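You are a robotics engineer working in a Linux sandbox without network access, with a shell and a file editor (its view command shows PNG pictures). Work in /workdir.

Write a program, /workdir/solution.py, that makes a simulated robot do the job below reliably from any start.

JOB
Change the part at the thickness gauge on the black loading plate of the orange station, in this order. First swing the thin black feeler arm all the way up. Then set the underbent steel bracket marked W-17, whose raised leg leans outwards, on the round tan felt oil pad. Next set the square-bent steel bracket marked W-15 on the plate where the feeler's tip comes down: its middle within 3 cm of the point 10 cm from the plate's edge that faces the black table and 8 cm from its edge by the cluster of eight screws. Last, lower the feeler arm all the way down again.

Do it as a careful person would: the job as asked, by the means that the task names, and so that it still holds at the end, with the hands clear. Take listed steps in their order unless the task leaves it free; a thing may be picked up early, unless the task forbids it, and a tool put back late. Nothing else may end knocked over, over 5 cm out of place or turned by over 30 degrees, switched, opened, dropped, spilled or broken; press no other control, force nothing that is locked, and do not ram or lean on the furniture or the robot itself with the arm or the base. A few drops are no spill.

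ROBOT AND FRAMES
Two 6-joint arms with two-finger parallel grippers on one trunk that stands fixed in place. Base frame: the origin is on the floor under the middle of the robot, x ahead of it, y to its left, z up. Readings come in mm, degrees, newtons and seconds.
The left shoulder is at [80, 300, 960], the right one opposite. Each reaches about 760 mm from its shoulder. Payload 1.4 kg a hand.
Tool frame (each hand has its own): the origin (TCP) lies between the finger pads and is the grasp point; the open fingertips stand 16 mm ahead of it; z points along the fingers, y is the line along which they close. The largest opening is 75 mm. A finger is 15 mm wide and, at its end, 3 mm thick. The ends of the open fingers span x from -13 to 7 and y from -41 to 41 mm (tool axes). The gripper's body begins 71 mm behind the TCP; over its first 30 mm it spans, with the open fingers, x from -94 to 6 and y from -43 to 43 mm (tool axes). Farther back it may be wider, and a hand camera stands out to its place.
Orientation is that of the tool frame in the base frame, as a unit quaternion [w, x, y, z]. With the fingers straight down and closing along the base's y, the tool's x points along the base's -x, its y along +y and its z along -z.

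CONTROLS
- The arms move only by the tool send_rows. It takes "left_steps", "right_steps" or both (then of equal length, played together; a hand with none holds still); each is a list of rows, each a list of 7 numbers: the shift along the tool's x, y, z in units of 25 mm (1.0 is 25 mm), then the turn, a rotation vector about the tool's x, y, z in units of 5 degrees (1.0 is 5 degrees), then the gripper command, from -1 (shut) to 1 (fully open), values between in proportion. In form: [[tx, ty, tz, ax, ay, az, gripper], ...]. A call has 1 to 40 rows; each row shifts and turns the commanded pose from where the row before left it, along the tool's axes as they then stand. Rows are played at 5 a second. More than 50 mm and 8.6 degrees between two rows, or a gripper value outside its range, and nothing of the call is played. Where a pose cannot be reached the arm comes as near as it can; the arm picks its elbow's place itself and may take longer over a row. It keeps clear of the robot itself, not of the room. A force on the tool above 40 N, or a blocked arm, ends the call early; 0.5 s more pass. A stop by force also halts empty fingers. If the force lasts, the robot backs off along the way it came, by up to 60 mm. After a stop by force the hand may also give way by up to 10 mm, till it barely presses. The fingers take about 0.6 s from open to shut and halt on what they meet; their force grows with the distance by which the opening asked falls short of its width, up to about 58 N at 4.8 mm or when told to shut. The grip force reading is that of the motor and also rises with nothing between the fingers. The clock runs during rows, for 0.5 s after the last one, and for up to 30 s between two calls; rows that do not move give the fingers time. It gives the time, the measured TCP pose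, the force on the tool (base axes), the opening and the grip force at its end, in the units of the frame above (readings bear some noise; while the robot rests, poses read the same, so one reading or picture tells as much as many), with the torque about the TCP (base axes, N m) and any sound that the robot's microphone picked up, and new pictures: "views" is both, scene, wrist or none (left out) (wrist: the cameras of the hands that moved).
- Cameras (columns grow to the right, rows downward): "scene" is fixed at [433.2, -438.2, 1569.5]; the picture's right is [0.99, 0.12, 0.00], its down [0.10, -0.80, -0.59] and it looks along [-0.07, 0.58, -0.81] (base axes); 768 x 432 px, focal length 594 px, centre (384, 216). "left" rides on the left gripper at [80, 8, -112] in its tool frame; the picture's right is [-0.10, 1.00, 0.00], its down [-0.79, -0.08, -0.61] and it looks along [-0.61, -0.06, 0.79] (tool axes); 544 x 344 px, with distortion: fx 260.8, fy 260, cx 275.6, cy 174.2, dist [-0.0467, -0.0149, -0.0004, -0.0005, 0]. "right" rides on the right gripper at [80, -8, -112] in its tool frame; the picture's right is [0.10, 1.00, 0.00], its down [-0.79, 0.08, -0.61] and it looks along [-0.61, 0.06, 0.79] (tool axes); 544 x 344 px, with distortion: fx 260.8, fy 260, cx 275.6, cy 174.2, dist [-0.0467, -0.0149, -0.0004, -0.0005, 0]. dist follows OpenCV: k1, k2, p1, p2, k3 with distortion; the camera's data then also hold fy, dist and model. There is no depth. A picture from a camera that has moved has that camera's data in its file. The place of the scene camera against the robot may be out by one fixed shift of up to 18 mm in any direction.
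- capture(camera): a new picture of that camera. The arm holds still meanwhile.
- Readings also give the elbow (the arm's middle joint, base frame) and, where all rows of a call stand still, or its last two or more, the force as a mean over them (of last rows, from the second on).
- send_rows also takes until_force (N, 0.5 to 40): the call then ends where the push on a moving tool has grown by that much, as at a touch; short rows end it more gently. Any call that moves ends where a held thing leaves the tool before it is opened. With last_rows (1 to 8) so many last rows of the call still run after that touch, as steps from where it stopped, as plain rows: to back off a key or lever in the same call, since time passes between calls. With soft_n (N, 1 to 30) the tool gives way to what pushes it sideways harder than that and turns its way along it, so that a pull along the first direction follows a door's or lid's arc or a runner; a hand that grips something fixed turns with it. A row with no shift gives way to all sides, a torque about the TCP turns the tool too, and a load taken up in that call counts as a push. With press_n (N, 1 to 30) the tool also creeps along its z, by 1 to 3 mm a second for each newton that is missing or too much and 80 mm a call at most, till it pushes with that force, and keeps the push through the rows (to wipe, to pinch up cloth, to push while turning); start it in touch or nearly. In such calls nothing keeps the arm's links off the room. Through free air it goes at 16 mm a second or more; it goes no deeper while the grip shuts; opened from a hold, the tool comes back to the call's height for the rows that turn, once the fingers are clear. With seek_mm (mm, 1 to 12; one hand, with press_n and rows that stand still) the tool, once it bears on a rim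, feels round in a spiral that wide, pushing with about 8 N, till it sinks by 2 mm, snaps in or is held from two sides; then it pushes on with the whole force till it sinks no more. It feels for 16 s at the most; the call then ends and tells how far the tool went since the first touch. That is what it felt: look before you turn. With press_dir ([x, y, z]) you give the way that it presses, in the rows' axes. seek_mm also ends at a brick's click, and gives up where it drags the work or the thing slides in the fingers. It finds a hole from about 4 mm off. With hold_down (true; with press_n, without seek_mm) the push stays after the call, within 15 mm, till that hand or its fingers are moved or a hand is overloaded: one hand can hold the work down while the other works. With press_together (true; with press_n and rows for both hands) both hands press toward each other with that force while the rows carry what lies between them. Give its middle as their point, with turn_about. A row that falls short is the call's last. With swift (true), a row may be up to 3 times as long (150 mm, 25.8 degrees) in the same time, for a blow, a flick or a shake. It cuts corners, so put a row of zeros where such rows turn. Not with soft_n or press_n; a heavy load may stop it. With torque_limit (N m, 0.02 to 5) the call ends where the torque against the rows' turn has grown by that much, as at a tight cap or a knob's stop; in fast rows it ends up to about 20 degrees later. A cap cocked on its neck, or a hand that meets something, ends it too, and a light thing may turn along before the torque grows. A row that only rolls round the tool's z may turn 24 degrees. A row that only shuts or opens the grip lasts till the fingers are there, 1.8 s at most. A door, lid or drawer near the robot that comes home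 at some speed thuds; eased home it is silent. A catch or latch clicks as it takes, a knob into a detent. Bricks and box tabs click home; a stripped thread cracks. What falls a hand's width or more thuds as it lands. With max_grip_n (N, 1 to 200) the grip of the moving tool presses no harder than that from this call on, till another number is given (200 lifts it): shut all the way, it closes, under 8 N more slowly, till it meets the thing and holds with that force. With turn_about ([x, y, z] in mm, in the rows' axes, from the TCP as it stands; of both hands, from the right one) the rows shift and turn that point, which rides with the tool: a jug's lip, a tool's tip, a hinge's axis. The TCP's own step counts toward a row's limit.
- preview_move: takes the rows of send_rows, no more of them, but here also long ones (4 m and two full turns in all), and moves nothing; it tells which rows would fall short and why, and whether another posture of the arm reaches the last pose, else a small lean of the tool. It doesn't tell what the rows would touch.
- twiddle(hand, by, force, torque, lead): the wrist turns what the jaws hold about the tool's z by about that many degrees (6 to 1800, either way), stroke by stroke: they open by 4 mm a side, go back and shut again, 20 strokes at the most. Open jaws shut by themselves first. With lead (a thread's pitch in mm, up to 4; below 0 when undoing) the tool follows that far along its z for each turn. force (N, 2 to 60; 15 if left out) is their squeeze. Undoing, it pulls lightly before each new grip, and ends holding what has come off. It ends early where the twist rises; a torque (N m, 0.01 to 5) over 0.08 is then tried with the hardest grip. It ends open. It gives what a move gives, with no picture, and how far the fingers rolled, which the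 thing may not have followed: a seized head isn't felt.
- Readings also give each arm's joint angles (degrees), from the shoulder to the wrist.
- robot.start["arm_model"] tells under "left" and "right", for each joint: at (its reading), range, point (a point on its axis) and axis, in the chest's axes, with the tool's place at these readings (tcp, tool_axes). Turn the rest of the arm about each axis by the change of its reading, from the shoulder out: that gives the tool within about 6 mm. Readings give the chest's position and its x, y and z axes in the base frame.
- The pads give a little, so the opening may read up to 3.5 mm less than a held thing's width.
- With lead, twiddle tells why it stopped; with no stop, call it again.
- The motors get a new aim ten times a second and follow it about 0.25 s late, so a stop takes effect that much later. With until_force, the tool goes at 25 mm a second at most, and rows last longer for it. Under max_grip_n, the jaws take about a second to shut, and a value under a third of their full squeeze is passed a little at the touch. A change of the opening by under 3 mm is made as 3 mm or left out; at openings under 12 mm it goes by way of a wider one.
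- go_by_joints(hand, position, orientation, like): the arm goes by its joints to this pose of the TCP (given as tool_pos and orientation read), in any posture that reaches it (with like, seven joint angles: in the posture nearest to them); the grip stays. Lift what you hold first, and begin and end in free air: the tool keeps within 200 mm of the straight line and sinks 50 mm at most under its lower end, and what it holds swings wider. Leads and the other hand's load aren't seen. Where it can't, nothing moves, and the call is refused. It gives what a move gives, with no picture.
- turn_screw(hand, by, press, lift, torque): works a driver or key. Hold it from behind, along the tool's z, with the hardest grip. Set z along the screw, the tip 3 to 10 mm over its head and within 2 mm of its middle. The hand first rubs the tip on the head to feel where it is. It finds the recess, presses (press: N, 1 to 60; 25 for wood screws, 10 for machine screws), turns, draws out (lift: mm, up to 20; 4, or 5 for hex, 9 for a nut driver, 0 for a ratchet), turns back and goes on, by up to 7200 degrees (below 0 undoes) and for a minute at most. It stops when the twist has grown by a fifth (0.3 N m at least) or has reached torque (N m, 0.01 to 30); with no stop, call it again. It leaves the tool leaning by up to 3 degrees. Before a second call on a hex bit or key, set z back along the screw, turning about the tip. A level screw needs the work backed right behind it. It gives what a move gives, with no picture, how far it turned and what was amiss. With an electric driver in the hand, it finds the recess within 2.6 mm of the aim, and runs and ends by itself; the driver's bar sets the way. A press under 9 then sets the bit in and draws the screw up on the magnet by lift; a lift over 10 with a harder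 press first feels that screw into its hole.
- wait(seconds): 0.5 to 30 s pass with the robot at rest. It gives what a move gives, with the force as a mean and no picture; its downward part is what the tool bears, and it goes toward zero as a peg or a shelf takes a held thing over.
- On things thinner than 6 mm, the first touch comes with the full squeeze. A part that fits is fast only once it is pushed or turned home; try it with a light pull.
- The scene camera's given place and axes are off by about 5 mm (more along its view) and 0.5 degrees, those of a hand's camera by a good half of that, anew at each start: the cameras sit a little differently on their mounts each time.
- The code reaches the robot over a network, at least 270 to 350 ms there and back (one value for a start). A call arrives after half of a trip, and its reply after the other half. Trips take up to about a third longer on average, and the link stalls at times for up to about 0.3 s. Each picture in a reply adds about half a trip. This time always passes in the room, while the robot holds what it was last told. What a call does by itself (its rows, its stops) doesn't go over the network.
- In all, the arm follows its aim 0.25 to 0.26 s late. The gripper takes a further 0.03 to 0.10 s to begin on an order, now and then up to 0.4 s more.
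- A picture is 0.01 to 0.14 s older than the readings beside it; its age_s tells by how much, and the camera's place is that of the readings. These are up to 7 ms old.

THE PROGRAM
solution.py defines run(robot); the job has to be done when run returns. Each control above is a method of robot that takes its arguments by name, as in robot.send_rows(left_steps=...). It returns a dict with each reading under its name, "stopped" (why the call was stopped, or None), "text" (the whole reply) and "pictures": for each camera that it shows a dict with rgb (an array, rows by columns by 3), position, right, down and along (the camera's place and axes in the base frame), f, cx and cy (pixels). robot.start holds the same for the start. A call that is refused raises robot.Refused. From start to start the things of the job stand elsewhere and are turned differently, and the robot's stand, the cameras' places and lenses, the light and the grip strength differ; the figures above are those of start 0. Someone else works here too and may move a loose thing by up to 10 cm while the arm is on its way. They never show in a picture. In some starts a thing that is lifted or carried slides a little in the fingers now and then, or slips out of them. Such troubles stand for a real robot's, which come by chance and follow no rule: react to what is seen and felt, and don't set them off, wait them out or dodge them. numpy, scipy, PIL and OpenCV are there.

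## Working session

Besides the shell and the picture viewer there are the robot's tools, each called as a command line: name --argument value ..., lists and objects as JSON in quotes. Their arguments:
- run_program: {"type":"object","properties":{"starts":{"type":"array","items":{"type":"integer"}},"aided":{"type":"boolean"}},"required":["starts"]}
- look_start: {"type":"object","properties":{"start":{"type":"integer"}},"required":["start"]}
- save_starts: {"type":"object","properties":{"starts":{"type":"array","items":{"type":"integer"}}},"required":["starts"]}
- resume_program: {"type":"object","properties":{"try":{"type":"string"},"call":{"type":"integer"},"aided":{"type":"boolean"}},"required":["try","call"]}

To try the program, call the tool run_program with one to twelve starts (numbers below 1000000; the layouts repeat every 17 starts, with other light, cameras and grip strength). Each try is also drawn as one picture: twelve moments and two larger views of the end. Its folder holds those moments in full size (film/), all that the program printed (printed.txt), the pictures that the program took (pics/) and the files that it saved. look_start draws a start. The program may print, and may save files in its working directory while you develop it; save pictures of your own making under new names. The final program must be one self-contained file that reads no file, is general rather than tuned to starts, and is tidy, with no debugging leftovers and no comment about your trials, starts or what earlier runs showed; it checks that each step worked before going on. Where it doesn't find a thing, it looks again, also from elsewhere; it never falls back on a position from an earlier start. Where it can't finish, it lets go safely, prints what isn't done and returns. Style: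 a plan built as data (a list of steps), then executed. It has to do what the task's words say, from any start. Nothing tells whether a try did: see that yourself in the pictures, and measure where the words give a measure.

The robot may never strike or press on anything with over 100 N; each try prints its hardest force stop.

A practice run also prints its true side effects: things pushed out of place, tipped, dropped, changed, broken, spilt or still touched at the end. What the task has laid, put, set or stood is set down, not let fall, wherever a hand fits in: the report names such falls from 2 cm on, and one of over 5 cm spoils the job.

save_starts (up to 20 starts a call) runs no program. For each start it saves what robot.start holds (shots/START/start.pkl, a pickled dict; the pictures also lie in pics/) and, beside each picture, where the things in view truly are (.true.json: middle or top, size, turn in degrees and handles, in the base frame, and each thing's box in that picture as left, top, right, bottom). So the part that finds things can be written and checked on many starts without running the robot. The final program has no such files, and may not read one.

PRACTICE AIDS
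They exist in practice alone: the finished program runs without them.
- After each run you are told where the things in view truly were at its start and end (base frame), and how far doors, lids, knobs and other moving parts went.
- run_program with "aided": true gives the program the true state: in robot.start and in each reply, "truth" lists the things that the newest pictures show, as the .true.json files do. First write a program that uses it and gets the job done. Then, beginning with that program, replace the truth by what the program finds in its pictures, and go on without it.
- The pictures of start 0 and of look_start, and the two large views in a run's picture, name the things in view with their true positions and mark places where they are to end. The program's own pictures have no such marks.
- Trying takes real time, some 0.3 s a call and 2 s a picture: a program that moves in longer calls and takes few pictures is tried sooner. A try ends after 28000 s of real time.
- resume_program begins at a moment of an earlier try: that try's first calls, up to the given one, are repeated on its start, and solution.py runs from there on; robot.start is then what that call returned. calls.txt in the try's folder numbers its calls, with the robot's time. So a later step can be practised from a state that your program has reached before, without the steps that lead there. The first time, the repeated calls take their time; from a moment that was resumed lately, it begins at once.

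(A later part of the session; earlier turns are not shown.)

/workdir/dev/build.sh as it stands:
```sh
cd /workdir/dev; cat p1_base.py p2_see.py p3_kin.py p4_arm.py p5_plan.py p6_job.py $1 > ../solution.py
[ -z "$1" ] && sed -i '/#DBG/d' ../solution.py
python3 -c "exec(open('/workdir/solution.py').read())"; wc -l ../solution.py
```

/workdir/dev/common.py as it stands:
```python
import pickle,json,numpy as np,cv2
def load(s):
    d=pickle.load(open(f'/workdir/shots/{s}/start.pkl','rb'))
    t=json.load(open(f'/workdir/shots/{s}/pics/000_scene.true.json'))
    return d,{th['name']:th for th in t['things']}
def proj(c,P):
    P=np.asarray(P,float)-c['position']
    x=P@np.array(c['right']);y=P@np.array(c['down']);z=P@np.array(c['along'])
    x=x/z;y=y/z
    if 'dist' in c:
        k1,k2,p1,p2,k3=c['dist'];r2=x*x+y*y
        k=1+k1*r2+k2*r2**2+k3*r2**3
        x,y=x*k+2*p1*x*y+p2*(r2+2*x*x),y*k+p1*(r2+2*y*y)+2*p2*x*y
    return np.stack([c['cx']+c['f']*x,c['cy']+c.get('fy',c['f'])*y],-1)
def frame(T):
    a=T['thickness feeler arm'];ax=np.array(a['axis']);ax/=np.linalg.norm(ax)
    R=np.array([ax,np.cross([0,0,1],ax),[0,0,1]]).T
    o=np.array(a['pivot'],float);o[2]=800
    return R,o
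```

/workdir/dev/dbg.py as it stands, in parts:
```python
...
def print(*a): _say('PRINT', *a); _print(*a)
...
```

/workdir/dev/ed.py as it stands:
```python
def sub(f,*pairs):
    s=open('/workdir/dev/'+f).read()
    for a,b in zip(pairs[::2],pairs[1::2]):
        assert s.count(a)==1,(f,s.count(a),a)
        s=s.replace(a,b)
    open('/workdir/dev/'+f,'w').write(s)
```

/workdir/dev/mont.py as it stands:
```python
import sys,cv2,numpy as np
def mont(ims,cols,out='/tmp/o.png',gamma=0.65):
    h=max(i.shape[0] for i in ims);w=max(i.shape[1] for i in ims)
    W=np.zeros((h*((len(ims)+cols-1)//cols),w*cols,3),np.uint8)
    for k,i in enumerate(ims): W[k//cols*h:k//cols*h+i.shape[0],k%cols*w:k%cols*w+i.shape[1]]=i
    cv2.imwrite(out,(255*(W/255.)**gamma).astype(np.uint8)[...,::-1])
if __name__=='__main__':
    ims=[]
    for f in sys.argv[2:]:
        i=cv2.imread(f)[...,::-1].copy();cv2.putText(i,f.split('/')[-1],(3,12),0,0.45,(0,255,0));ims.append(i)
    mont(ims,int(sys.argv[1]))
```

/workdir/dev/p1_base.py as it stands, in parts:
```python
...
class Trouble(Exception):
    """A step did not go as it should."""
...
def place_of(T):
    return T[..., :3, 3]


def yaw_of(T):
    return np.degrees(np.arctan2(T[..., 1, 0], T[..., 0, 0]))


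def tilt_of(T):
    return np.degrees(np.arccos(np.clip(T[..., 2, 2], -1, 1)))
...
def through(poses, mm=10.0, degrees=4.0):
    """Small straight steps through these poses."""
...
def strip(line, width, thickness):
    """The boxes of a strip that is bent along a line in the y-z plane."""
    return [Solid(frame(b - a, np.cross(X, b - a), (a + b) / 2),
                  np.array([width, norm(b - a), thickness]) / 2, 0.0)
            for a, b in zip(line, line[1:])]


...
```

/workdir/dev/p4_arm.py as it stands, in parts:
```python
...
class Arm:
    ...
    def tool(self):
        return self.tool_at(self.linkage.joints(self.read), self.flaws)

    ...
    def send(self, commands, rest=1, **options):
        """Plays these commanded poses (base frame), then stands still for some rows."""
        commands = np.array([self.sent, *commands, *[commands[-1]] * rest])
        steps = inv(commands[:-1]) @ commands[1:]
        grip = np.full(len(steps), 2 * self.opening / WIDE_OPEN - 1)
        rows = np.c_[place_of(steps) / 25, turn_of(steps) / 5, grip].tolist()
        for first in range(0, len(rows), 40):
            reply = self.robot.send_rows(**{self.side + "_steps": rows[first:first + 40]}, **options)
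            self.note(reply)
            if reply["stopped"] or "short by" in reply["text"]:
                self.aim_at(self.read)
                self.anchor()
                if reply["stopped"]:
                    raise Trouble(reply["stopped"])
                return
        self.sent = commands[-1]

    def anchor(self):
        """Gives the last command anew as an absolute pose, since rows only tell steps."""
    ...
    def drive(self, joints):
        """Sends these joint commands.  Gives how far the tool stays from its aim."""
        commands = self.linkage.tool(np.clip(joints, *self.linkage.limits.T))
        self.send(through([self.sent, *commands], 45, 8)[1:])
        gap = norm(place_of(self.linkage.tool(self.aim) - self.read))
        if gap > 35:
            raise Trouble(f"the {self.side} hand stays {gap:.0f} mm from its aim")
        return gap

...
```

```bash
cd /workdir/dev; cat p2_see.py p3_kin.py; cat dbg.py; cat hd.py
```

```text
# ---------------------------------------------------------------- seeing

class View:
    """A picture.  Its camera's pose is `read` in the base frame and `pose` in the plate frame."""

    def __init__(self, picture):
        self.rgb = np.asarray(picture["rgb"], np.float32)
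        self.read = self.pose = frame(picture["down"], picture["along"], picture["position"])
        self.focal = np.array([picture["f"], picture.get("fy", picture["f"])], float)
        self.centre = np.array([picture["cx"], picture["cy"]], float) - 0.5
        self.lens = np.array(picture.get("dist", np.zeros(5)), float)
        self.smooth = cv2.GaussianBlur(self.rgb, (0, 0), 0.7)
        self.light = np.log(self.smooth.mean(2) + 12)
        self.depth = np.full(self.light.shape, 1e4, np.float32)
        self.tones = {"steel": np.zeros_like(self.light)}
        self.edge_maps = {}
        self.exact = True

    def pixels(self, local):
        """Where points given in the camera's frame show in the picture."""
        depth = np.maximum(local[..., 2], 1e-2)
        x, y = np.clip(local[..., 0] / depth, -9, 9), np.clip(local[..., 1] / depth, -9, 9)
        k1, k2, p1, p2, k3 = self.lens.tolist()
        (fx, fy), (cx, cy) = self.focal.tolist(), self.centre.tolist()
        r2 = np.minimum(x * x + y * y, 2.2)
        gain = 1 + r2 * (k1 + r2 * (k2 + r2 * k3)) + 2 * (p1 * y + p2 * x)
        return np.stack([(x * gain + p2 * r2) * fx + cx, (y * gain + p1 * r2) * fy + cy], -1)

    def project(self, points, camera=None):
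        return self.pixels(apply(inv(self.pose if camera is None else camera), points))

    @staticmethod
    def sample(image, pixels):
        return cv2.remap(image, np.asarray(pixels, np.float32), None, cv2.INTER_LINEAR)

    def sight(self, local):
        """The pixels of points in the camera's frame, and whether nothing known hides them."""
        pixels = self.pixels(local)
        return pixels, (self.sample(self.depth, pixels) > local[..., 2]) & (local[..., 2] > 20)

    def rings(self, low, high, z=0.0, step=1.0, least=0.55):
        """Places at height z that look like a screw head: a bright ring round a dark socket."""
        x, y = np.meshgrid(np.arange(low[0], high[0], step), np.arange(low[1], high[1], step))
        pixels = self.project(np.stack([x, y, np.full_like(x, z)], -1))
        reach = int(11 / step)
        radius = np.hypot(*np.mgrid[-reach:reach + 1, -reach:reach + 1]) * step
        ring = cv2.GaussianBlur(np.float32((radius > 3) & (radius < 8)), (0, 0), 1.1 / step)
        flat = self.sample(self.rgb.min(2), pixels)
        score = np.pad(cv2.matchTemplate(flat, ring, cv2.TM_CCOEFF_NORMED), reach)
        head = np.uint8(radius < 8.5)
        whole = cv2.erode(self.sample(np.ones_like(self.light), pixels), head) > 0.9
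        i, j = np.nonzero((score == cv2.dilate(score, head)) & (score > least) & whole)

        def summit(a, b, c):
            return step * np.clip((a - c) / np.minimum(2 * (a - 2 * b + c), -1e-6), -1, 1)

        found = np.c_[x[i, j] + summit(score[i, j - 1], score[i, j], score[i, j + 1]),
                      y[i, j] + summit(score[i - 1, j], score[i, j], score[i + 1, j]),
                      np.full(len(i), z)]
        return found[np.argsort(-score[i, j])[:45]]

    def register(self, guess, about, mm, degrees):
        """Sets the camera's pose from the screws, near a guess.  Gives about how many fit."""
        spread = np.repeat([mm, degrees], 3)

        def camera(x):
            return shift(x[:3]) @ turn(x[3:], about) @ guess

        def solve(screws, seen, x):
            def misfit(x):
                return np.r_[(self.project(screws, camera(x)) - seen).ravel() / 0.4, x / spread]
            return least_squares(misfit, x, method="lm").x

        def tighten(x, seen, tolerances):
            for tolerance in tolerances:
                gaps = norm(self.project(SCREWS, camera(x))[:, None] - seen, axis=2)
                fit = gaps.min(1) < tolerance
                x = solve(SCREWS[fit], seen[gaps.argmin(1)[fit]], x)
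            gaps = norm(self.project(SCREWS, camera(x))[:, None] - seen, axis=2).min(1)
            return np.maximum(1 - (gaps / 2) ** 2, 0).sum() - 0.1 * dot(x / spread, x / spread), x

        self.pose = guess
        found = self.rings((-120, 40), (240, 400))
        seen = self.project(found)
        fits = [tighten(solve(SCREWS[i], seen[j], np.zeros(6)), seen, (5, 2.5))
                for i, j in match_screws(found, degrees=15, mm=70, scale=0.2)]
        if not fits:
            return 0
        x = max(fits, key=lambda fit: fit[0])[1]
        self.pose = camera(x)
        found = self.rings((-75, 90), (185, 345), step=0.7, least=0.65)
        count, x = tighten(x, self.project(found) if len(found) > 3 else seen, (3, 1.3))
        self.pose = camera(x)
        return count

    def cover(self, shapes, depth_of):
        """Draws convex shapes, given in the camera's frame, into the depth picture."""
        depths = np.full_like(self.depth, 1e4)
        for shape in sorted(shapes, key=lambda shape: -depth_of(shape[:, 2])):
            if shape[:, 2].min() > 10:
                outline = cv2.convexHull(np.int32(self.pixels(shape).round()))
                cv2.fillConvexPoly(depths, outline, float(depth_of(shape[:, 2])))
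        self.depth = np.minimum(self.depth, depths)

    def corners(self, solids):
        return [apply(inv(self.pose) @ T, grid(*zip(-half, half))) for T, half, _ in solids]

    def behind(self, solids):
        """The same view, with what these solids hide left out as well."""
        view = copy.copy(self)
        view.cover(self.corners(solids), np.min)
        return view

    def prepare(self, balls):
        """Notes what the tower and the robot's balls hide, and what has the tone of steel or felt."""
        discs = [apply(frame(Y, middle, middle), circle(0, radius + 2, 10))
                 for middle, radius in zip(apply(inv(self.pose), balls[:, :3]), balls[:, 3])
                 if middle[2] > radius + 25]
        self.cover(discs + self.corners(TOWER), np.mean)
        bare = self.project(grid(range(-55, 176, 6), range(106, 335, 6), [0]))[None]
        levels = self.sample(self.light, bare)[self.sample(self.depth, bare) > 9e3]
        black = np.percentile(levels if len(levels) > 20 else self.light, 40)
        hue, strength, _ = cv2.split(cv2.cvtColor(self.smooth / 255, cv2.COLOR_RGB2HSV))
        bright = ramp(self.light - black, 0.25, 0.6)
        felt = bright * ramp(hue, 22, 30) * ramp(hue, 75, 62) * ramp(strength, 0.2, 0.3)
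        self.tones = {"steel": np.float32(bright - felt), "felt": np.float32(bright + felt) / 2}

    def edges(self, blur):
        """Blurred edges of the picture, as cosine and sine of twice their direction."""
        blur = round(float(np.clip(blur, 0.9, 8)) * 3) / 3
        if blur not in self.edge_maps:
            gx, gy = [cv2.Sobel(self.light, cv2.CV_32F, i, 1 - i) / 8 for i in (1, 0)]
            thin = cv2.Canny(np.int16(gx * 1e3), np.int16(gy * 1e3), 22, 40, L2gradient=True) > 0
            size = np.hypot(gx, gy) + 1e-6
            weight = thin * ramp(size, 0, 0.09) * 2.5 * blur / size ** 2
            doubled = np.dstack([(gy * gy - gx * gx) * weight, -2 * gx * gy * weight])
            self.edge_maps[blur] = cv2.GaussianBlur(np.float32(doubled), (0, 0), blur)
        return self.edge_maps[blur]

    def rate(self, look, poses, blur):
        """For each pose of a thing: the evidence for it, and the most that there could be."""
        local = np.float32(inv(self.pose) @ poses)
        count = len(look.edges)
        points = np.float32(np.r_[look.edges, look.spots])
        pixels, shown = self.sight(apply(local, points))
        eye = place_of(inv(local))
        for T, half, _ in look.screens:
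            a, b = [np.float32(apply(inv(T), p)) for p in (points, eye[:, None])]
            part = a[:, 2] / (a[:, 2] - b[..., 2] + 1e-6)
            inside = [abs(a[:, k] + part * (b[..., k] - a[:, k])) < half[k] for k in (0, 1)]
            shown &= ~((abs(a[:, 2]) > 2) & (part > 0) & (part < 1) & inside[0] & inside[1])
        way = self.pixels(apply(local, np.float32(look.edges + look.tangents))) - pixels[:, :count]
        dx, dy = way[..., 0], way[..., 1]
        scale = self.focal[0] / max(float(np.median(norm(place_of(local), axis=-1))), 80)
        seen = self.sample(self.edges(blur * scale), pixels[:, :count])
        fit = (seen[..., 0] * (dx * dx - dy * dy) + seen[..., 1] * 2 * dx * dy)
        fit = np.clip(fit / (dx * dx + dy * dy + 1e-6), -0.1, 1.2) - 0.25
        tone = (self.sample(self.tones[look.tone], pixels)[:, count:] - 0.5) * look.weights
        best = np.r_[np.full(count, 0.75), abs(look.weights) / 2]
        return np.array([dot(np.c_[fit, tone], shown), shown @ best])


def match_screws(found, degrees, mm, scale):
    """The best few ways of pairing found rings with the plate's screws, as index arrays."""
    a, b = [np.complex64(p[:, 0] + 1j * p[:, 1]) for p in (SCREWS, found)]
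    i, j = np.nonzero(abs(abs(a[:, None] - a) - 60) < 42)
    k, m = np.nonzero(np.triu(abs(abs(b[:, None] - b) - 62) < 46))
    ratio = (b[m] - b[k]) / (a[j] - a[i])[:, None]
    p, q = np.nonzero((abs(abs(ratio) - 1) < scale) & (abs(np.angle(ratio, deg=True)) <= degrees)
                      & (abs(b[k] - a[i][:, None]) < mm))
    if not len(p):
        return []
    gaps = abs(((a - a[i[p], None]) * ratio[p, q, None] + b[k[q], None])[..., None] - b)
    near, partner = gaps.min(2), gaps.argmin(2)
    ways = []
    for h in np.argsort(abs(b[k[q]] - a[i[p]]) / mm - np.maximum(1 - (near / 7) ** 2, 0).sum(1))[:400]:
        pairs = {(screw, partner[h, screw]) for screw in np.flatnonzero(near[h] < 7)}
        if len(ways) < 6 and all(len(pairs & way) < max(2, len(pairs) / 2) for way in ways):
            ways.append(pairs)
    return [np.array(sorted(way)).T for way in ways]


def find_plate(view):
    """The number of screws that one picture shows, and the plate frame in the base frame."""
    view.pose = view.read
    found = view.rings((100, -750), (950, 750), PLATE_HEIGHT, least=0.65)
    results = [(0, None)]
    for i, j in match_screws(found, degrees=180, mm=np.inf, scale=0.08)[:3]:
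        a, b = SCREWS[i] - SCREWS[i].mean(0), found[j] - found[j].mean(0)
        yaw = np.degrees(np.arctan2(np.cross(a, b)[:, 2].sum(), np.sum(a * b)))
        plate = shift(found[j].mean(0)) @ turn(yaw * Z) @ shift(-SCREWS[i].mean(0))
        guess = inv(plate) @ view.read
        results.append((view.register(guess, place_of(guess), 15, 1.5), plate))
    return max(results, key=lambda result: result[0])


class Sighting(namedtuple("Sighting", "pose evidence possible")):
    @property
    def quality(self):
        return self.evidence / (self.possible + 8)


def rate(views, look, poses, blur):
    return np.concatenate([sum(view.rate(look, poses[i:i + 2000], blur) for view in views)
                           for i in range(0, len(poses), 2000)], 1)


def refine(views, look, pose_of, spread, blurs=(2.5, 1.8, 1.2, 1.2, 1.0, 1.0, 1.0)):
    """The best fit among the poses pose_of(x), for x within about `spread` of zero."""
    spread = np.array(spread, float)
    dice = np.random.default_rng(0)
    middle, scatter = np.zeros(len(spread)), np.eye(len(spread))
    for blur in blurs:
        tries = np.r_[[middle], dice.multivariate_normal(middle, scatter, 90 * len(spread))]
        merit = rate(views, look, pose_of(tries * spread), blur)[0] - 0.2 * dot(tries, tries)
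        best = tries[np.argsort(-merit)[:6 * len(spread)]]
        middle, scatter = best.mean(0), 1.5 * np.atleast_2d(np.cov(best.T)) + 0.1 * scatter
    found = pose_of(middle[None] * spread)
    return Sighting(found[0], *rate(views, look, found, 1.2)[:, 0])


def sliding(T):
    """Poses near T on the same level, by x, y and yaw."""
    return lambda x: shift(x * (1, 1, 0)) @ turn(x * Z, place_of(T)) @ T


def tumbling(T):
    return lambda x: shift(x[:, :3]) @ turn(x[:, 3:], place_of(T)) @ T


def search(views, name, places, height=0.0, keep=2):
    """The likeliest poses of a thing that stands level, this high above any of these places."""
    look, rest = LOOKS[name], shift(height * Z)
    patch = apply(rest, look.spots[look.weights == 1]).mean(0)
    probes = places[:, None] + circle(patch * Z, 17, 12)[1:]
    tone = shown = 0
    for view in views:
        pixels, free = view.sight(apply(inv(view.pose), probes))
        tone, shown = tone + dot(view.sample(view.tones[look.tone], pixels), free), shown + free.sum(1)
    places = places[np.argsort(-(tone + 2) / (shown + 3))[:1100]]
    yaws = np.arange(0, 360, 360 if name == "pad" else 10)
    poses = shift(places)[:, None] @ turn(np.outer(yaws, Z)) @ shift(-patch * (1, 1, 0)) @ rest
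    poses = poses.reshape(-1, 4, 4)
    merit = rate(views, look, poses, 2.8)[0]
    marks = apply(poses, [20 * Y, -20 * Y])
    sightings = []
    for _ in range(keep):
        best = merit.argmax()
        sightings.append(refine(views, look, sliding(poses[best]), (2.5, 2.5, 4)))
        merit[norm(marks - marks[best], axis=-1).max(1) < 22] = -np.inf
    return sorted(sightings, key=lambda sighting: -sighting.evidence)



# ---------------------------------------------------------------- the arms

class Linkage:
    """Kinematics of one arm in the base frame: swing, three pitches, wrist yaw and roll."""

    STRETCHED = 10.0        # the elbow's least bend

    def __init__(self, model, chest):
        moving = [0, 1, 3, 4, 5, 6]
        at, limits, points, axes = [np.array(model[key], float)[moving]
                                    for key in ("at", "range", "point", "axis")]
        tool = frame(*model["tool_axes"][1:], model["tcp"])
        wrist = points[4] + axes[4] * dot(points[5] - points[4], axes[4])
        self.root = np.array([*points[0, :2], points[1, 2]]) + chest
        self.offset = norm((points[1] - points[0])[:2])
        self.lengths = norm(np.diff([*points[1:4], wrist], axis=0), axis=1)
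        self.wrist = apply(inv(tool), [wrist])[0]
        now = self.joints(shift(chest) @ tool)
        nudged = [self.joints(shift(chest) @ turn(axis, point) @ tool) for axis, point in zip(axes, points)]
        sense = np.sign(np.diag(nudged - now))
        self.limits = np.sort(now[:, None] + sense[:, None] * (limits - at[:, None]))
        self.limits[2, 0] = self.STRETCHED

    def joints(self, tool):
        x, y, z = np.moveaxis(tool[..., :3, :3], -1, 0)
        wrist = place_of(tool @ shift(self.wrist)) - self.root
        out = unit(wrist * (1, 1, 0))
        side = np.cross(Z, out)
        pitch = np.arctan2(dot(z, out), z[..., 2]) % (2 * np.pi)
        a, b, c = self.lengths
        far, high = dot(wrist, out) - self.offset - c * np.sin(pitch), wrist[..., 2] - c * np.cos(pitch)
        elbow = np.arccos(np.clip((far ** 2 + high ** 2 - a * a - b * b) / (2 * a * b), -1, 1))
        elbow = np.maximum(elbow, np.radians(self.STRETCHED))
        shoulder = np.arctan2(far, high) - np.arctan2(b * np.sin(elbow), a + b * np.cos(elbow))
        hinge = np.cross(side, z)
        return np.degrees(np.stack(
            [np.arctan2(out[..., 1], out[..., 0]), shoulder, elbow, pitch - shoulder - elbow,
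             np.arcsin(np.clip(dot(z, side), -1, 1)), np.arctan2(-dot(y, hinge), dot(x, hinge))], -1))

    def links(self, joints):
        """Frames at the elbow, at the wrist's pitch joint, at its yaw joint, and the tool."""
        swing, shoulder, elbow, pitch, yaw, roll = np.moveaxis(joints, -1, 0)[..., None]
        a, b, c = self.lengths
        upper = shift(self.root) @ turn(swing * Z) @ shift(self.offset * X) @ turn(shoulder * Y)
        fore = upper @ shift(a * Z) @ turn(elbow * Y)
        hand = fore @ shift(b * Z) @ turn(pitch * Y)
        return fore, hand, hand @ shift(c * Z) @ turn(-yaw * X) @ turn(roll * Z) @ shift(-self.wrist)

    def tool(self, joints):
        return self.links(joints)[-1]

    def margin(self, joints):
        """Degrees left to the nearest end of a joint's range; those of a stretching elbow count less."""
        below = (joints - self.limits[:, 0]) * (1, 1, 0.4, 1, 1, 1)
        return np.minimum(below, self.limits[:, 1] - joints).min(-1)


# ======== debug wrapper (development only)
import pickle, time, traceback
np.set_printoptions(suppress=True, precision=1, linewidth=200)
_NM = {'underbent steel bracket': 'W-17', 'steel angle bracket': 'W-15', 'felt oil pad': 'pad'}
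class _G: truth = {}; B = None; log = []; n = 0; lines = []; cell = None
def _say(*a): _G.lines.append(' '.join(str(x) for x in a))
def _tr(r):
    t = r.get('truth') or []
    for x in (t['things'] if isinstance(t, dict) else t):
        if x['name'] == 'thickness feeler arm':
            ax = unit(np.array(x['axis'], float)); _G.B = frame(np.cross(Z, ax), Z, [*x['pivot'][:2], 800]); _G.truth['feeler'] = x['now']
        elif x['name'] in _NM: _G.truth[_NM[x['name']]] = x
def _true(name):
    x = _G.truth.get(name)
    if x is None or _G.B is None: return ''
    if name == 'feeler': return f'[true {x}]'
    p = apply(inv(_G.B), [x['centre']])[0]
    return f"[true {p[:2].round()} z{x['foot_top_z'][0]-800:.0f} y{(x['yaw']-yaw_of(_G.B)+180)%360-180:.0f} t{x['tilt']}]"
def _ps(name, T):
    return f'{name} {turn_of(T)[0]:.1f}' if name == 'feeler' else f'{name} {place_of(T).round()} y{yaw_of(T):.0f} t{tilt_of(T):.0f}'
class _Robot:
    def __init__(s, r): s.r = r; s.start = r.start; s.Refused = r.Refused; _tr(r.start)
    def __getattr__(s, k):
        def call(**kw):
            r = getattr(s.r, k)(**kw); _G.n += 1; _tr(r)
            if k != 'capture':
                h = kw.get('hand') or ('left' if 'left_steps' in kw else 'right')
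                _say(f"    #{_G.n} {k[:4]} {h[0]} n{len(kw.get(h+'_steps',[]))} t{r['t']} F{r[h+'_contact_force']} w{r[h+'_width']} g{r[h+'_finger_force']}", r['stopped'] or '', *[f'{q}:{v}' for q, v in r.items() if 'sound' in q or 'heard' in q])
            return r
        return call
def _wrap(owner, name, after):
    f = getattr(owner, name) if not isinstance(owner, dict) else owner[name]
    def g(*a, **k):
        r = f(*a, **k); after(r, *a, **k); return r
    owner.__setitem__(name, g) if isinstance(owner, dict) else setattr(owner, name, g)
_wrap(Arm, 'move', lambda r, s, poses, **k: len(poses) and _say(f'  move {s.side[0]} to {place_of(poses[-1]).round()} miss {place_of(s.tool-poses[-1])} {turn_of(s.tool@inv(poses[-1]))} q{s.aim.round()}', _true(_G.cell.touched)))
_wrap(Arm, 'correct', lambda r, s, t, w: (apart(t, s.home) > 40 or len(s.fixes) == 1 and apart(t, _G.before) > 4) and _say(f'  #{_G.n} fix {s.side[0]} n{_G.cnt:.1f} jump {place_of(t-_G.before)} {norm(turn_of(t@inv(_G.before))):.1f} rest {norm(place_of(t-s.tool)):.1f}'))
_hv = Cell.hand_view
def _hv2(s, arm):
    _G.before = arm.tool
    return _hv(s, arm)
Cell.hand_view = _hv2
def _reg(r, s, *a):
    _G.cnt = r
    if r <= 2.3: _say(f'  #{_G.n} only {r:.1f} screws')
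_wrap(View, 'register', _reg)
_wrap(Cell, 'locate', lambda r, s, *a, **k: _say(f' #{_G.n} LOCATE', *[f'{_ps(n, x.pose)} q{x.quality:.2f}/{x.possible:.0f} {_true(n)} |' for n, x in s.seen.items()]))
_wrap(Cell, 'moved', lambda r, s, *a, **k: _say('  moved', r))
def _ih(r, s, n, v):
    d = inv(s.hold.grip)@_G.grip; _G.grip = s.hold.grip
    _say('  in hand', _ps(n, r), _true(n), 'slid', place_of(d), turn_of(d), 'q%.2f' % _G.seen.quality)
_wrap(Cell, 'in_hand', _ih)
_wrap(Cell, '__init__', lambda r, s, *a: setattr(_G, 'cell', s))
_wrap(globals(), 'refine', lambda r, *a, **k: setattr(_G, 'seen', r))
_wrap(Cell, 'look', lambda r, s: _G.log.append(dict(n=_G.n, touched=s.touched, hold=s.hold and (s.hold.arm.side, s.hold.grip, s.hold.opening), where=dict(s.where), truth=dict(_G.truth), B=_G.B, tools={a.side: (a.tool, a.width, a.camera, a.flaws, a.read, a.plate) for a in s.arms},
      views={k: dict(rgb=np.uint8(v.rgb), pose=v.pose, read=v.read, focal=v.focal, centre=v.centre, lens=v.lens, exact=v.exact, depth=np.float16(v.depth)) for k, v in zip((*SIDES, 'scene'), r)})))
_G.sends = []
_wrap(Arm, 'note', lambda r, s, q: setattr(s, 'reply', {k: v for k, v in q.items() if k.startswith(s.side)}))
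_wrap(Arm, 'send', lambda r, s, *a, **k: _G.sends.append(dict(n=_G.n, side=s.side, sent=s.sent, read=s.read, aim=s.aim, lead=s.lead, load=s.load, touched=_G.cell.touched, **s.reply)))
_take = Cell.reach
def _take2(s, name, h, *a):
    _say(f'TAKE {name} {h.arm.side} risk {h.risk:.2f} open {h.opening:.0f} tilt {180-tilt_of(h.tool):.0f} skew {turn_of(inv(s.where[name])@h.tool@inv(h.grip)).round()} at {place_of(h.grip).round()} cpu {time.process_time():.0f}')
    _G.grip = h.grip
    return _take(s, name, h, *a)
Cell.reach = _take2
_print = print
def print(*a): _say('PRINT', *a); _print(*a)
_run = run
def run(robot):
    try: _run(_Robot(robot))
    except Exception: print(traceback.format_exc()[-900:])
    _say('cpu %.0f' % time.process_time())
    open('trace.txt', 'w').write('\n'.join(_G.lines).replace('. ', ' ').replace('.]', ']') + '\n')
    pickle.dump(_G.sends, open('sends.pkl', 'wb'))
    pickle.dump(_G.log, open('log.pkl', 'wb'))
import common,time,pickle,sys
from mont import mont
np.set_printoptions(suppress=True,precision=1,linewidth=170)
def qT(r,h): 
    q=r[h+'_orientation'];return pose(Rotation.from_quat([q[1],q[2],q[3],q[0]]).as_matrix(),r[h+'_tool_pos'])
NM={'W-17':'underbent steel bracket','W-15':'steel angle bracket','pad':'felt oil pad'}
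def Tof(B,t): return inv(B)@shift([*t['centre'][:2],800])@turn(t['yaw']*Z)
def crop(v,pts,extra=(),half=60,out=360,color=(0,255,0)):
    px=v.project(pts);c=(px.max(0)+px.min(0))/2;half=max(20,(px.max(0)-px.min(0)).max()*0.65);k=out/2/half
    M=np.array([[k,0,out/2-k*c[0]],[0,k,out/2-k*c[1]]]);im=cv2.warpAffine(np.uint8(v.rgb),M,(out,out),flags=cv2.INTER_CUBIC)
    for p in px: cv2.circle(im,tuple(np.int32((p*k+M[:,2])*8)),8,color,-1,cv2.LINE_AA,3)
    return im
def wire(v,im,solids,M=None,color=(0,255,0)):
    for T,half,_ in solids:
        C=grid(*zip(-half,half))
        for a,b in itertools.combinations(range(8),2):
            if (C[a]!=C[b]).sum()==1:
                P=apply(T,np.linspace(C[a],C[b],12));P[:,2]=np.maximum(P[:,2],0)
                if apply(inv(v.pose),P)[:,2].min()<20: continue
                px=v.project(P)
                if M is not None: px=px*M[0,0]+M[:,2]
                cv2.polylines(im,[np.int32(px*8)],False,color,1,cv2.LINE_AA,3)
def zoom(v,pts,out=520):
    px=v.project(pts);c=(px.max(0)+px.min(0))/2;half=min(260,max(20,(px.max(0)-px.min(0)).max()*0.55));k=out/2/half
    M=np.array([[k,0,out/2-k*c[0]],[0,k,out/2-k*c[1]]]);return cv2.warpAffine(np.uint8(v.rgb),M,(out,out),flags=cv2.INTER_CUBIC),M
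def views_of(L):
    out={}
    for k,d in L['views'].items():
        v=View(dict(rgb=d['rgb'],down=d['read'][:3,1],along=d['read'][:3,2],position=d['read'][:3,3],f=d['focal'][0],fy=d['focal'][1],cx=d['centre'][0]+.5,cy=d['centre'][1]+.5,dist=d['lens']))
        v.pose=d['pose'];v.exact=d['exact'];out[k]=v
    balls=[]
    for h,(tool,w,cam,err,read,plate) in L['tools'].items():
        a=ARMS[h];a.plate=plate;balls.append(np.c_[a.balls(tool,w)])
    for v in out.values(): v.prepare(np.concatenate(balls))
    return out
class Fake: pass
if 'Arm' in globals():
    _r=Fake();_r.start=common.load(0)[0];ARMS={h:Arm(_r,h) for h in SIDES}
def truth_of(L):
    B=L['B'];w={}
    for k,x in L['truth'].items():
        w[k]=feeler_pose(float(x)) if k=='feeler' else inv(B)@shift([*x['centre'][:2],x['foot_top_z'][0]])@turn(x['yaw']*Z)
    return w
```

```bash
cd /workdir/dev; cat p5_plan.py; cat ed.py
```

```text
# ---------------------------------------------------------------- choosing grips and paths

class Hold(namedtuple("Hold", "arm tool grip opening widths risk")):
    """A way to hold a thing: grip is the tool in the thing's frame, widths the range of a good grip."""

    @property
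    def release(self):
        return min(self.widths[1] + 15, WIDE_OPEN)

    def is_closed(self):
        """Whether the fingers squeeze, and are as far apart as the thing keeps them."""
        return self.arm.opening < self.widths[0] < self.arm.width < self.widths[1]


Way = namedtuple("Way", "poses risk")
Move = namedtuple("Move", "hold goal risk")
NO_MOVE = Move(None, None, np.inf)
HOPELESS = 3.0      # a risk that is not taken
TIGHT = 0.28        # a risk that is worth a detour
HOVER = 20.0        # how high a bracket is carried


def things_of(where, *but):
    """The solids of the things where they are, but for the named ones."""
    return [solid for name, T in where.items() if name not in but for solid in put(T, SOLIDS[name])]


def solids_of(where, *but):
    return SURROUNDS + TOWER + things_of(where, *but)


def way_off(arm, tool, opening, name, where):
    """Where open fingers best draw back to from a thing, and so where they best come from."""
    slants = np.radians(np.arange(-75, 76, 15))
    ways = np.c_[np.sin(slants), 0 * slants, -np.cos(slants)] @ tool[:3, :3].T
    ways = np.concatenate([length * np.r_[ways, unit(ways + 0.3 * Z)] for length in (42, 58)])
    paths = shift(ways[:, None] * np.linspace(0.2, 1, 5)[:, None]) @ tool
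    risks = arm.danger(paths, opening, solids_of(where, name, arm.side), put(where[name], SOLIDS[name]))
    risks = risks.max(1) + arm.danger(paths[:, -1], opening, solids_of(where, arm.side)) / 3
    risks += 0.0004 * (58 - ways[:, 2])
    return Way(paths[risks.argmin(), -1:], risks.min())


def route(arm, start, end, opening, solids, load=None):
    """A way between two poses of the tool: as low and as straight as there is room for."""
    def danger(path):
        return (arm.danger(path, opening, solids)
                + (0 if load is None else risk(clearance(solids + PLATE, path, load)))).max()

    least = danger(np.array([start, end]))
    middles = [shift((place_of(end) - place_of(start)) / 2) @ start @ turn(turn_of(inv(start) @ end) / 2),
               inv(arm.plate) @ arm.linkage.tool((arm.joints(start) + arm.joints(end)) / 2)]
    price = 0.0001 if load is None else 0.0006
    detours = [(price * (rise + norm(aside) / 2 + 20 * kind), rise, shift(aside) @ middle)
               for rise in (0, 20, 45, 80, 130) for aside in [0 * X, *circle(0, 50, 6)[1:]]
               for kind, middle in enumerate(middles)]
    best = Way([end], np.inf)
    for cost, rise, middle in sorted(detours, key=lambda detour: detour[0]):
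        if cost + least > 0.9 * best.risk:
            break
        level = min(start[2, 3], end[2, 3]) + rise
        poses = [shift(max(level - T[2, 3], 0) * Z) @ T for T in (start, middle, end)] + [end]
        total = cost + danger(through([start, *poses], 14, 6))
        best = Way(poses, total) if total < best.risk else best
    return best


def visit_risk(arm, tool, opening, name, where):
    """Risk on the empty hand's way between its home and a hold on a thing."""
    off = way_off(arm, tool, opening, name, where)
    return off.risk + route(arm, off.poses[0], arm.home, opening, solids_of(where, arm.side)).risk


def feeler_move(arms, where, angle):
    """The best hold on the feeler's bar, and the tool's way for swinging it a little past this angle.

    Fingers that lie flat on the bar's sides need not turn with it all the way: it pivots in them.
    """
    along, roll, pivot, pitch, flip = np.r_[
        grid((150, 170, 188), (-45, -30, -15, 15, 30, 45), [0], range(-70, 71, 10), (0, 180)),
        grid((150, 170, 188, 213), [0], (0, 0.4, 0.8), range(-70, 71, 10), (0, 180))].T
    on_knob = along > 200
    spots = np.c_[0 * along, along, np.interp(along, *FEELER_LINE.T[1:]) + 7 * on_knob]
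    grips = (shift(spots) @ turn(np.outer(roll, Y)) @ turn(np.outer(pitch, X)) @ frame(X, -Z, 0 * X)
             @ turn(np.outer(flip, Z)) @ shift((4, 0, -2)))
    now = turn_of(where["feeler"])[0]
    swings = np.r_[np.linspace(0, angle - now, 6), angle - now + (3 if angle == UP else -1)]
    arc = feeler_pose(now + swings)
    ways = arc @ turn(-np.outer(pivot, swings)[..., None] * X, spots[:, None]) @ grips[:, None]
    costs = 0.08 * (roll / 45) ** 2 + 0.01 * (pitch / 45) ** 2 + 0.05 * pivot
    past_knob = clearance(FEELER_KNOB + FEELER_TIP, inv(arc) @ ways, hand_balls("left", 10)).min(1)
    costs += np.where(on_knob, 0.05, risk(past_knob + 6))
    costs += risk(clearance(FEELER_BAR, grips, hand_balls("left", FEELER_OPEN)) + 7)
    moves = []
    for arm in arms:
        risks = costs + arm.danger(ways[:, :-1], FEELER_OPEN, solids_of(where, "feeler", arm.side)).max(1)
        for i in np.argsort(risks)[:6]:
            hold = Hold(arm, ways[i, 0], grips[i], FEELER_OPEN, (5, 28), risks[i])
            moves.append(Move(hold, ways[i, 1:], risks[i]))
    best = NO_MOVE
    for hold, way, total in sorted(moves, key=lambda move: move.risk):
        if total < min(best.risk, HOPELESS):
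            total += sum(visit_risk(hold.arm, tool, FEELER_OPEN, "feeler", {**where, "feeler": T})
                         for tool, T in ((hold.tool, arc[0]), (way[-2], arc[-2]))) / 2
            best = Move(hold, way, total) if total < best.risk else best
    return best


def pinches(name, flip, x):
    """Grips on the two faces of the raised leg, for rows x of five numbers between -1 and 1.

    The fingers may come askew by a turn, which the bracket then follows as they close.
    Gives grips, turns, openings and costs.
    """
    slant, along, depth, twist, lean = (x * (72, 20, 5, 45, 18) + (0, 0, 14, 0, 0)).T
    _, bend, top = PROFILES[name]
    up = unit(top - bend)
    across = np.cross(up, X)
    grips = (shift(top - np.outer(depth, up) + np.outer(along, X)) @ turn(np.outer(slant, across))
             @ frame(flip * across, -up, 0 * X) @ shift(-FINGER_PAD))
    openings = 24 + 8 * np.round((0.6 * abs(twist) + 0.4 * abs(lean)) / 8)
    costs = (x - (0, 0, 1, 0, 0)) ** 2 @ (0, 0.04, 0.012, 0.1, 0.1)
    return grips, np.outer(twist, Z) + np.outer(lean, X), openings, costs


def spans(name, flip, x):
    """Likewise, grips across the bracket's width, on the two side edges of the raised leg."""
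    slant, farther, depth, twist, lean = (x * (72, 6, 7, 12, 10) + (0, 6, 17, 0, 0)).T
    _, bend, top = PROFILES[name]
    up = unit(top - bend)
    grips = (shift(top - np.outer(depth, up)) @ turn(np.outer(twist, up)) @ turn(np.outer(slant, X))
             @ frame(flip * X, -Z, 0 * X) @ shift(np.outer(farther, Z) - FINGER_PAD))
    edges = [np.linspace(bend, top, 20) + side * BRACKET_WIDTH / 2 * X for side in (-1, 1)]
    bite = np.minimum(*[on_finger(apply(inv(grips), edge)).max(1) for edge in edges])
    costs = 0.25 + risk(2 * bite - 4) + (x - (0, 1, 1, 0, 0)) ** 2 @ (0, 0.004, 0.008, 0.06, 0.05)
    return grips, np.outer(lean, Y), np.full(len(x), WIDE_OPEN), costs


def bracket_holds(arms, where, name, rounds=3):
    """Good ways of taking a bracket where it lies: the best for each arm, kind of grip and slant."""
    dice, holds = np.random.default_rng(0), []
    kinds = (pinches, (0.4, 7)), (spans, (54.5, 66))
    for arm, (kind, widths), flip in itertools.product(arms, kinds, (1, -1)):
        solids, target = solids_of(where, name, arm.side), put(where[name], SOLIDS[name])
        x = dice.uniform(-1, 1, (500, 5))
        for scatter in 0.4 * 0.6 ** np.arange(rounds):
            grips, skews, openings, risks = kind(name, flip, x)
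            tools = where[name] @ turn(skews, place_of(grips)) @ grips
            risks += 0.1 * ramp(180 - tilt_of(tools), 30, 80) ** 2
            for opening in set(openings):
                these = openings == opening
                risks[these] += arm.danger(tools[these], opening, solids, target)
            fair = risks < 10
            risks[fair] += risk(clearance(solids, tools[fair] @ inv(grips[fair]), bracket_balls(name)) + 12)
            order = np.flatnonzero(fair)[np.argsort(risks[fair])]
            best = order[np.unique(np.floor(x[order, :2] * (6, 0.9)), axis=0, return_index=True)[1]]
            if not len(best):
                break
            x = np.r_[x[best], np.clip(dice.normal(np.repeat(x[best], 20, 0), scatter), -1, 0.999)]
        holds += [Hold(arm, tools[i], grips[i], openings[i], widths, risks[i])
                  for i in best if risks[i] < HOPELESS]
    return holds


def carry(hold, name, start, goal, where):
    """The tool's way with a bracket, from a pose of the bracket to just above its goal."""
    level = max(start[2, 3], goal[2, 3] + HOVER)
    ends = [shift((level - T[2, 3]) * Z) @ T @ hold.grip for T in (start, goal)]
    load = np.c_[apply(inv(hold.grip), bracket_balls(name)[:, :3]), bracket_balls(name)[:, 3]]
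    way = route(hold.arm, *ends, hold.widths[1], solids_of(where, name, hold.arm.side), load)
    return Way([ends[0], *way.poses], way.risk)


def risk_table(holds, where, name, goals, costs):
    """The risk at the two ends of a bracket's move, for each hold and each goal."""
    costs = costs + risk(clearance(solids_of(where, name), shift(8 * Z) @ goals, bracket_balls(name)) + 6)
    return np.array([hold.risk + costs + hold.arm.danger(goals @ hold.grip, hold.release,
                                                         solids_of(where, name, hold.arm.side))
                     for hold in holds])


def rough_risk(arms, where, name, goals_of):
    """A quick guess at the risk of moving a bracket."""
    holds = bracket_holds(arms, where, name, rounds=2)
    return risk_table(holds, where, name, *goals_of(where)).min(initial=HOPELESS)


def bracket_move(holds, where, name, goals_of, later):
    """The best pair of a hold and a goal, counting the risk that it leaves for the later step."""
    goals, costs = goals_of(where)
    table = risk_table(holds, where, name, goals, costs)
    hunch, left_over, best = table.copy(), {}, NO_MOVE
    for _ in range(14 if holds else 0):
        i, j = np.unravel_index(hunch.argmin(), hunch.shape)
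        if table[i, j] > min(best.risk, HOPELESS):
            break
        hold, after = holds[i], {**where, name: goals[j]}
        start = hold.tool @ inv(hold.grip)
        taking = 0.0
        if name in where:
            taking = visit_risk(hold.arm, hold.tool, hold.opening, name, where) / 2
            start = shift(HOVER * Z) @ start
        setting = carry(hold, name, start, goals[j], where).risk
        setting += visit_risk(hold.arm, goals[j] @ hold.grip, hold.release, name, after) / 2
        total = table[i, j] + taking + setting
        if total < best.risk:
            if j not in left_over:
                left_over[j] = min(later(after), HOPELESS)
            total += left_over[j]
            best = Move(hold, goals[j], total) if total < best.risk else best
        hunch[i] += taking + setting / 3
        hunch[:, j] += setting / 3 + left_over.get(j, 0) / 2
        hunch[i, j] = np.inf
    return best


def slide_move(arms, where, name, goals_of):
    """The best way of drawing a bracket out of a tight spot, with shut fingers that bear on its foot."""
    bearing, tilt = grid(range(0, 360, 15), range(-50, 51, 10)).T
    grips = (shift(PROFILES[name][0] + (0, 22, 7)) @ turn(np.outer(bearing, Z)) @ turn(np.outer(tilt, Y))
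             @ frame(Y, -Z, 0 * X) @ shift(-FINGER_TIP))
    costs = 0.05 * (tilt / 50) ** 2 + risk(clearance(SOLIDS[name][1:], grips, hand_balls("left", 0)))
    best = NO_MOVE
    for offset in circle(0, 50, 12)[1:]:
        path = shift(np.linspace(0, offset, 6)) @ where[name]
        inside_edge = -distance(PLATE, place_of(path[-1]) - 100 * Z)
        total = risk(inside_edge - 20)
        total += risk(clearance(solids_of(where, name), path[1:], bracket_balls(name)).min())
        if total > TIGHT:
            continue
        total += rough_risk(arms, {**where, name: path[-2]}, name, goals_of)    # it trails the fingers
        tools = path @ grips[:, None]
        for arm in arms:
            risks = total + costs + arm.danger(tools, 0, solids_of(where, name, arm.side)).max(1)
            i = risks.argmin()
            if risks[i] < best.risk:
                best = Move(Hold(arm, tools[i, 0], grips[i], 0, (0, 0), risks[i]), path[-1], risks[i])
    return best


def pad_goals(where):
    yaws = np.arange(0, 360, 15)
    goals = shift(place_of(where["pad"]) + PAD_HEIGHT * Z) @ turn(np.outer(yaws, Z)) @ shift(5 * Y)
    return goals, np.zeros(len(goals))


def leg_room(poses):
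    """Room between the raised leg of W-15 and the lowered feeler arm."""
    balls = bracket_balls("W-15")
    return clearance(SOLIDS["feeler"], poses, balls[balls[:, 2] > SHEET])


def gauge_goals(where):
    """Poses of W-15 near the gauge's spot in which its raised leg is out of the feeler's way."""
    offsets = grid(range(-18, 19, 3), range(-18, 19, 3), [0])
    goals = shift(GAUGE_SPOT + offsets)[:, None] @ turn(np.outer(range(0, 360, 10), Z))
    under_tip = abs(place_of(inv(goals) @ FEELER_TIP[0].pose)[..., :2]) - (30, 25)
    costs = (risk(leg_room(goals)) + risk(26 - norm(offsets, axis=1))[:, None]
             + 0.1 * ramp(under_tip.max(-1), -6, 2))
    fair = np.flatnonzero(costs.min(0) < 0.3)
    return goals[costs.argmin(0)[fair], fair], costs.min(0)[fair]


def outlooks(arm, distances, height):
    """Poses all round the plate from which a hand's camera sees it past the fingers."""
    bearing, far = grid(range(0, 360, 10), distances).T
    tilt = np.degrees(np.arctan2(far, height)) - 21
    return (shift(PLATE_MIDDLE) @ turn(np.outer(bearing, Z)) @ shift(height * Z - np.outer(far, X))
            @ turn(-np.outer(tilt, Y)) @ frame(Y, -Z, 0 * X) @ shift(-place_of(arm.camera)))


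def home_of(arm, other, scene):
    """Where a hand watches the plate, out of the way of the other arm and of the scene camera."""
    tools = outlooks(arm, (300, 350, 400, 480, 560), 320)
    middles, radii = arm.balls(tools, WIDE_OPEN)
    rays = middles - place_of(scene)
    shadows = middles - rays * (middles[..., 2] / np.minimum(rays[..., 2], -1))[..., None]
    in_sight = (distance(PLATE, shadows) - 1.5 * radii).min(1)
    shoulder = apply(inv(arm.plate), [other.linkage.root])[0]
    lane = np.linspace(shoulder, PLATE_MIDDLE, 12)
    in_lane = (norm((middles[:, :, None] - lane)[..., :2], axis=-1).min(-1) - radii).min(1)
    joints = arm.joints(tools)
    costs = (arm.danger(tools, WIDE_OPEN, TOWER) + risk(arm.linkage.margin(joints))
             + risk((distance(TOWER, middles) - radii).min(1) / 3)
             + ramp(in_sight, 40, -80) + ramp(in_lane, 190, 90)
             + norm(place_of(tools) - PLATE_MIDDLE, axis=1) / 400 + abs(joints[:, 5]) / 300)
    return tools[costs.argmin()]


def way_to_second_look(arm, where):
    """The way to another place than its home, and a nearer one, from which a hand sees the plate."""
    solids = solids_of(where, arm.side)
    tools = np.array([T for T in outlooks(arm, range(150, 560, 70), 330) if apart(T, arm.home) > 70])
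    costs = arm.danger(tools, arm.opening, solids) + norm(place_of(tools) - PLATE_MIDDLE, axis=1) / 500
    return route(arm, arm.tool, tools[costs.argmin()], arm.opening, solids)
def sub(f,*pairs):
    s=open('/workdir/dev/'+f).read()
    for a,b in zip(pairs[::2],pairs[1::2]):
        assert s.count(a)==1,(f,s.count(a),a)
        s=s.replace(a,b)
    open('/workdir/dev/'+f,'w').write(s)
```

```bash
cd /workdir/dev; cat > /tmp/e.py <<'EOF'
from ed import sub
sub('p4_arm.py',
'''        """Plays these commanded poses (base frame), then stands still for some rows."""
''','''        """Plays these poses (base frame) and rests for some rows.  Tells whether the arm kept up."""
''',
'''                    raise Trouble(reply["stopped"])
                return
        self.sent = commands[-1]
''','''                    raise Trouble(reply["stopped"])
                return False
        self.sent = commands[-1]
        return True
''',
'''        self.send(through([self.sent, *commands], 45, 8)[1:])
        gap = norm(place_of(self.linkage.tool(self.aim) - self.read))
        if gap > 35:
            raise Trouble(f"the {self.side} hand stays {gap:.0f} mm from its aim")
''','''        kept_up = self.send(through([self.sent, *commands], 45, 8)[1:])
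        gap = norm(place_of(self.linkage.tool(self.aim) - self.read))
        if gap > 35 or not kept_up:
            raise Trouble(f"the {self.side} hand falls short of its aim")
''')
sub('p1_base.py','''def yaw_of(T):
    return np.degrees(np.arctan2(T[..., 1, 0], T[..., 0, 0]))


''','''def yaw_of(T): return np.degrees(np.arctan2(T[..., 1, 0], T[..., 0, 0]))  #DBG
''')
for f in ('p1_base','p2_see','p3_kin','p4_arm','p5_plan','p6_job'):
    s=open(f+'.py').read().strip('\n')+'\n'
    open(f+'.py','w').write(s if f=='p1_base' else '\n\n'+s)
EOF
PYTHONPATH=. python3 /tmp/e.py; bash build.sh; python3 - <<'EOF'
import re
s=open('/workdir/solution.py').read()
print([m.start() for m in re.finditer('\n\n\n\n',s)], max(map(len,s.splitlines())))
import ast
t=ast.parse(s)
names=[n.name for n in ast.walk(t) if isinstance(n,(ast.FunctionDef,ast.ClassDef))]+[x.id for n in t.body if isinstance(n,ast.Assign) for tt in n.targets for x in ast.walk(tt) if isinstance(x,ast.Name)]
print([n for n in names if len(re.findall(r'\b'+n+r'\b',s))<2])
EOF
python3 -m pyflakes ../solution.py; cp ../solution.py /workdir/dev/sol_v1.py; ls /workdir
```

```text
1377 ../solution.py
[] 108
['run']
dev
pics
runs
shots
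solution.py
start0
python3.13: No module named pyflakes
```

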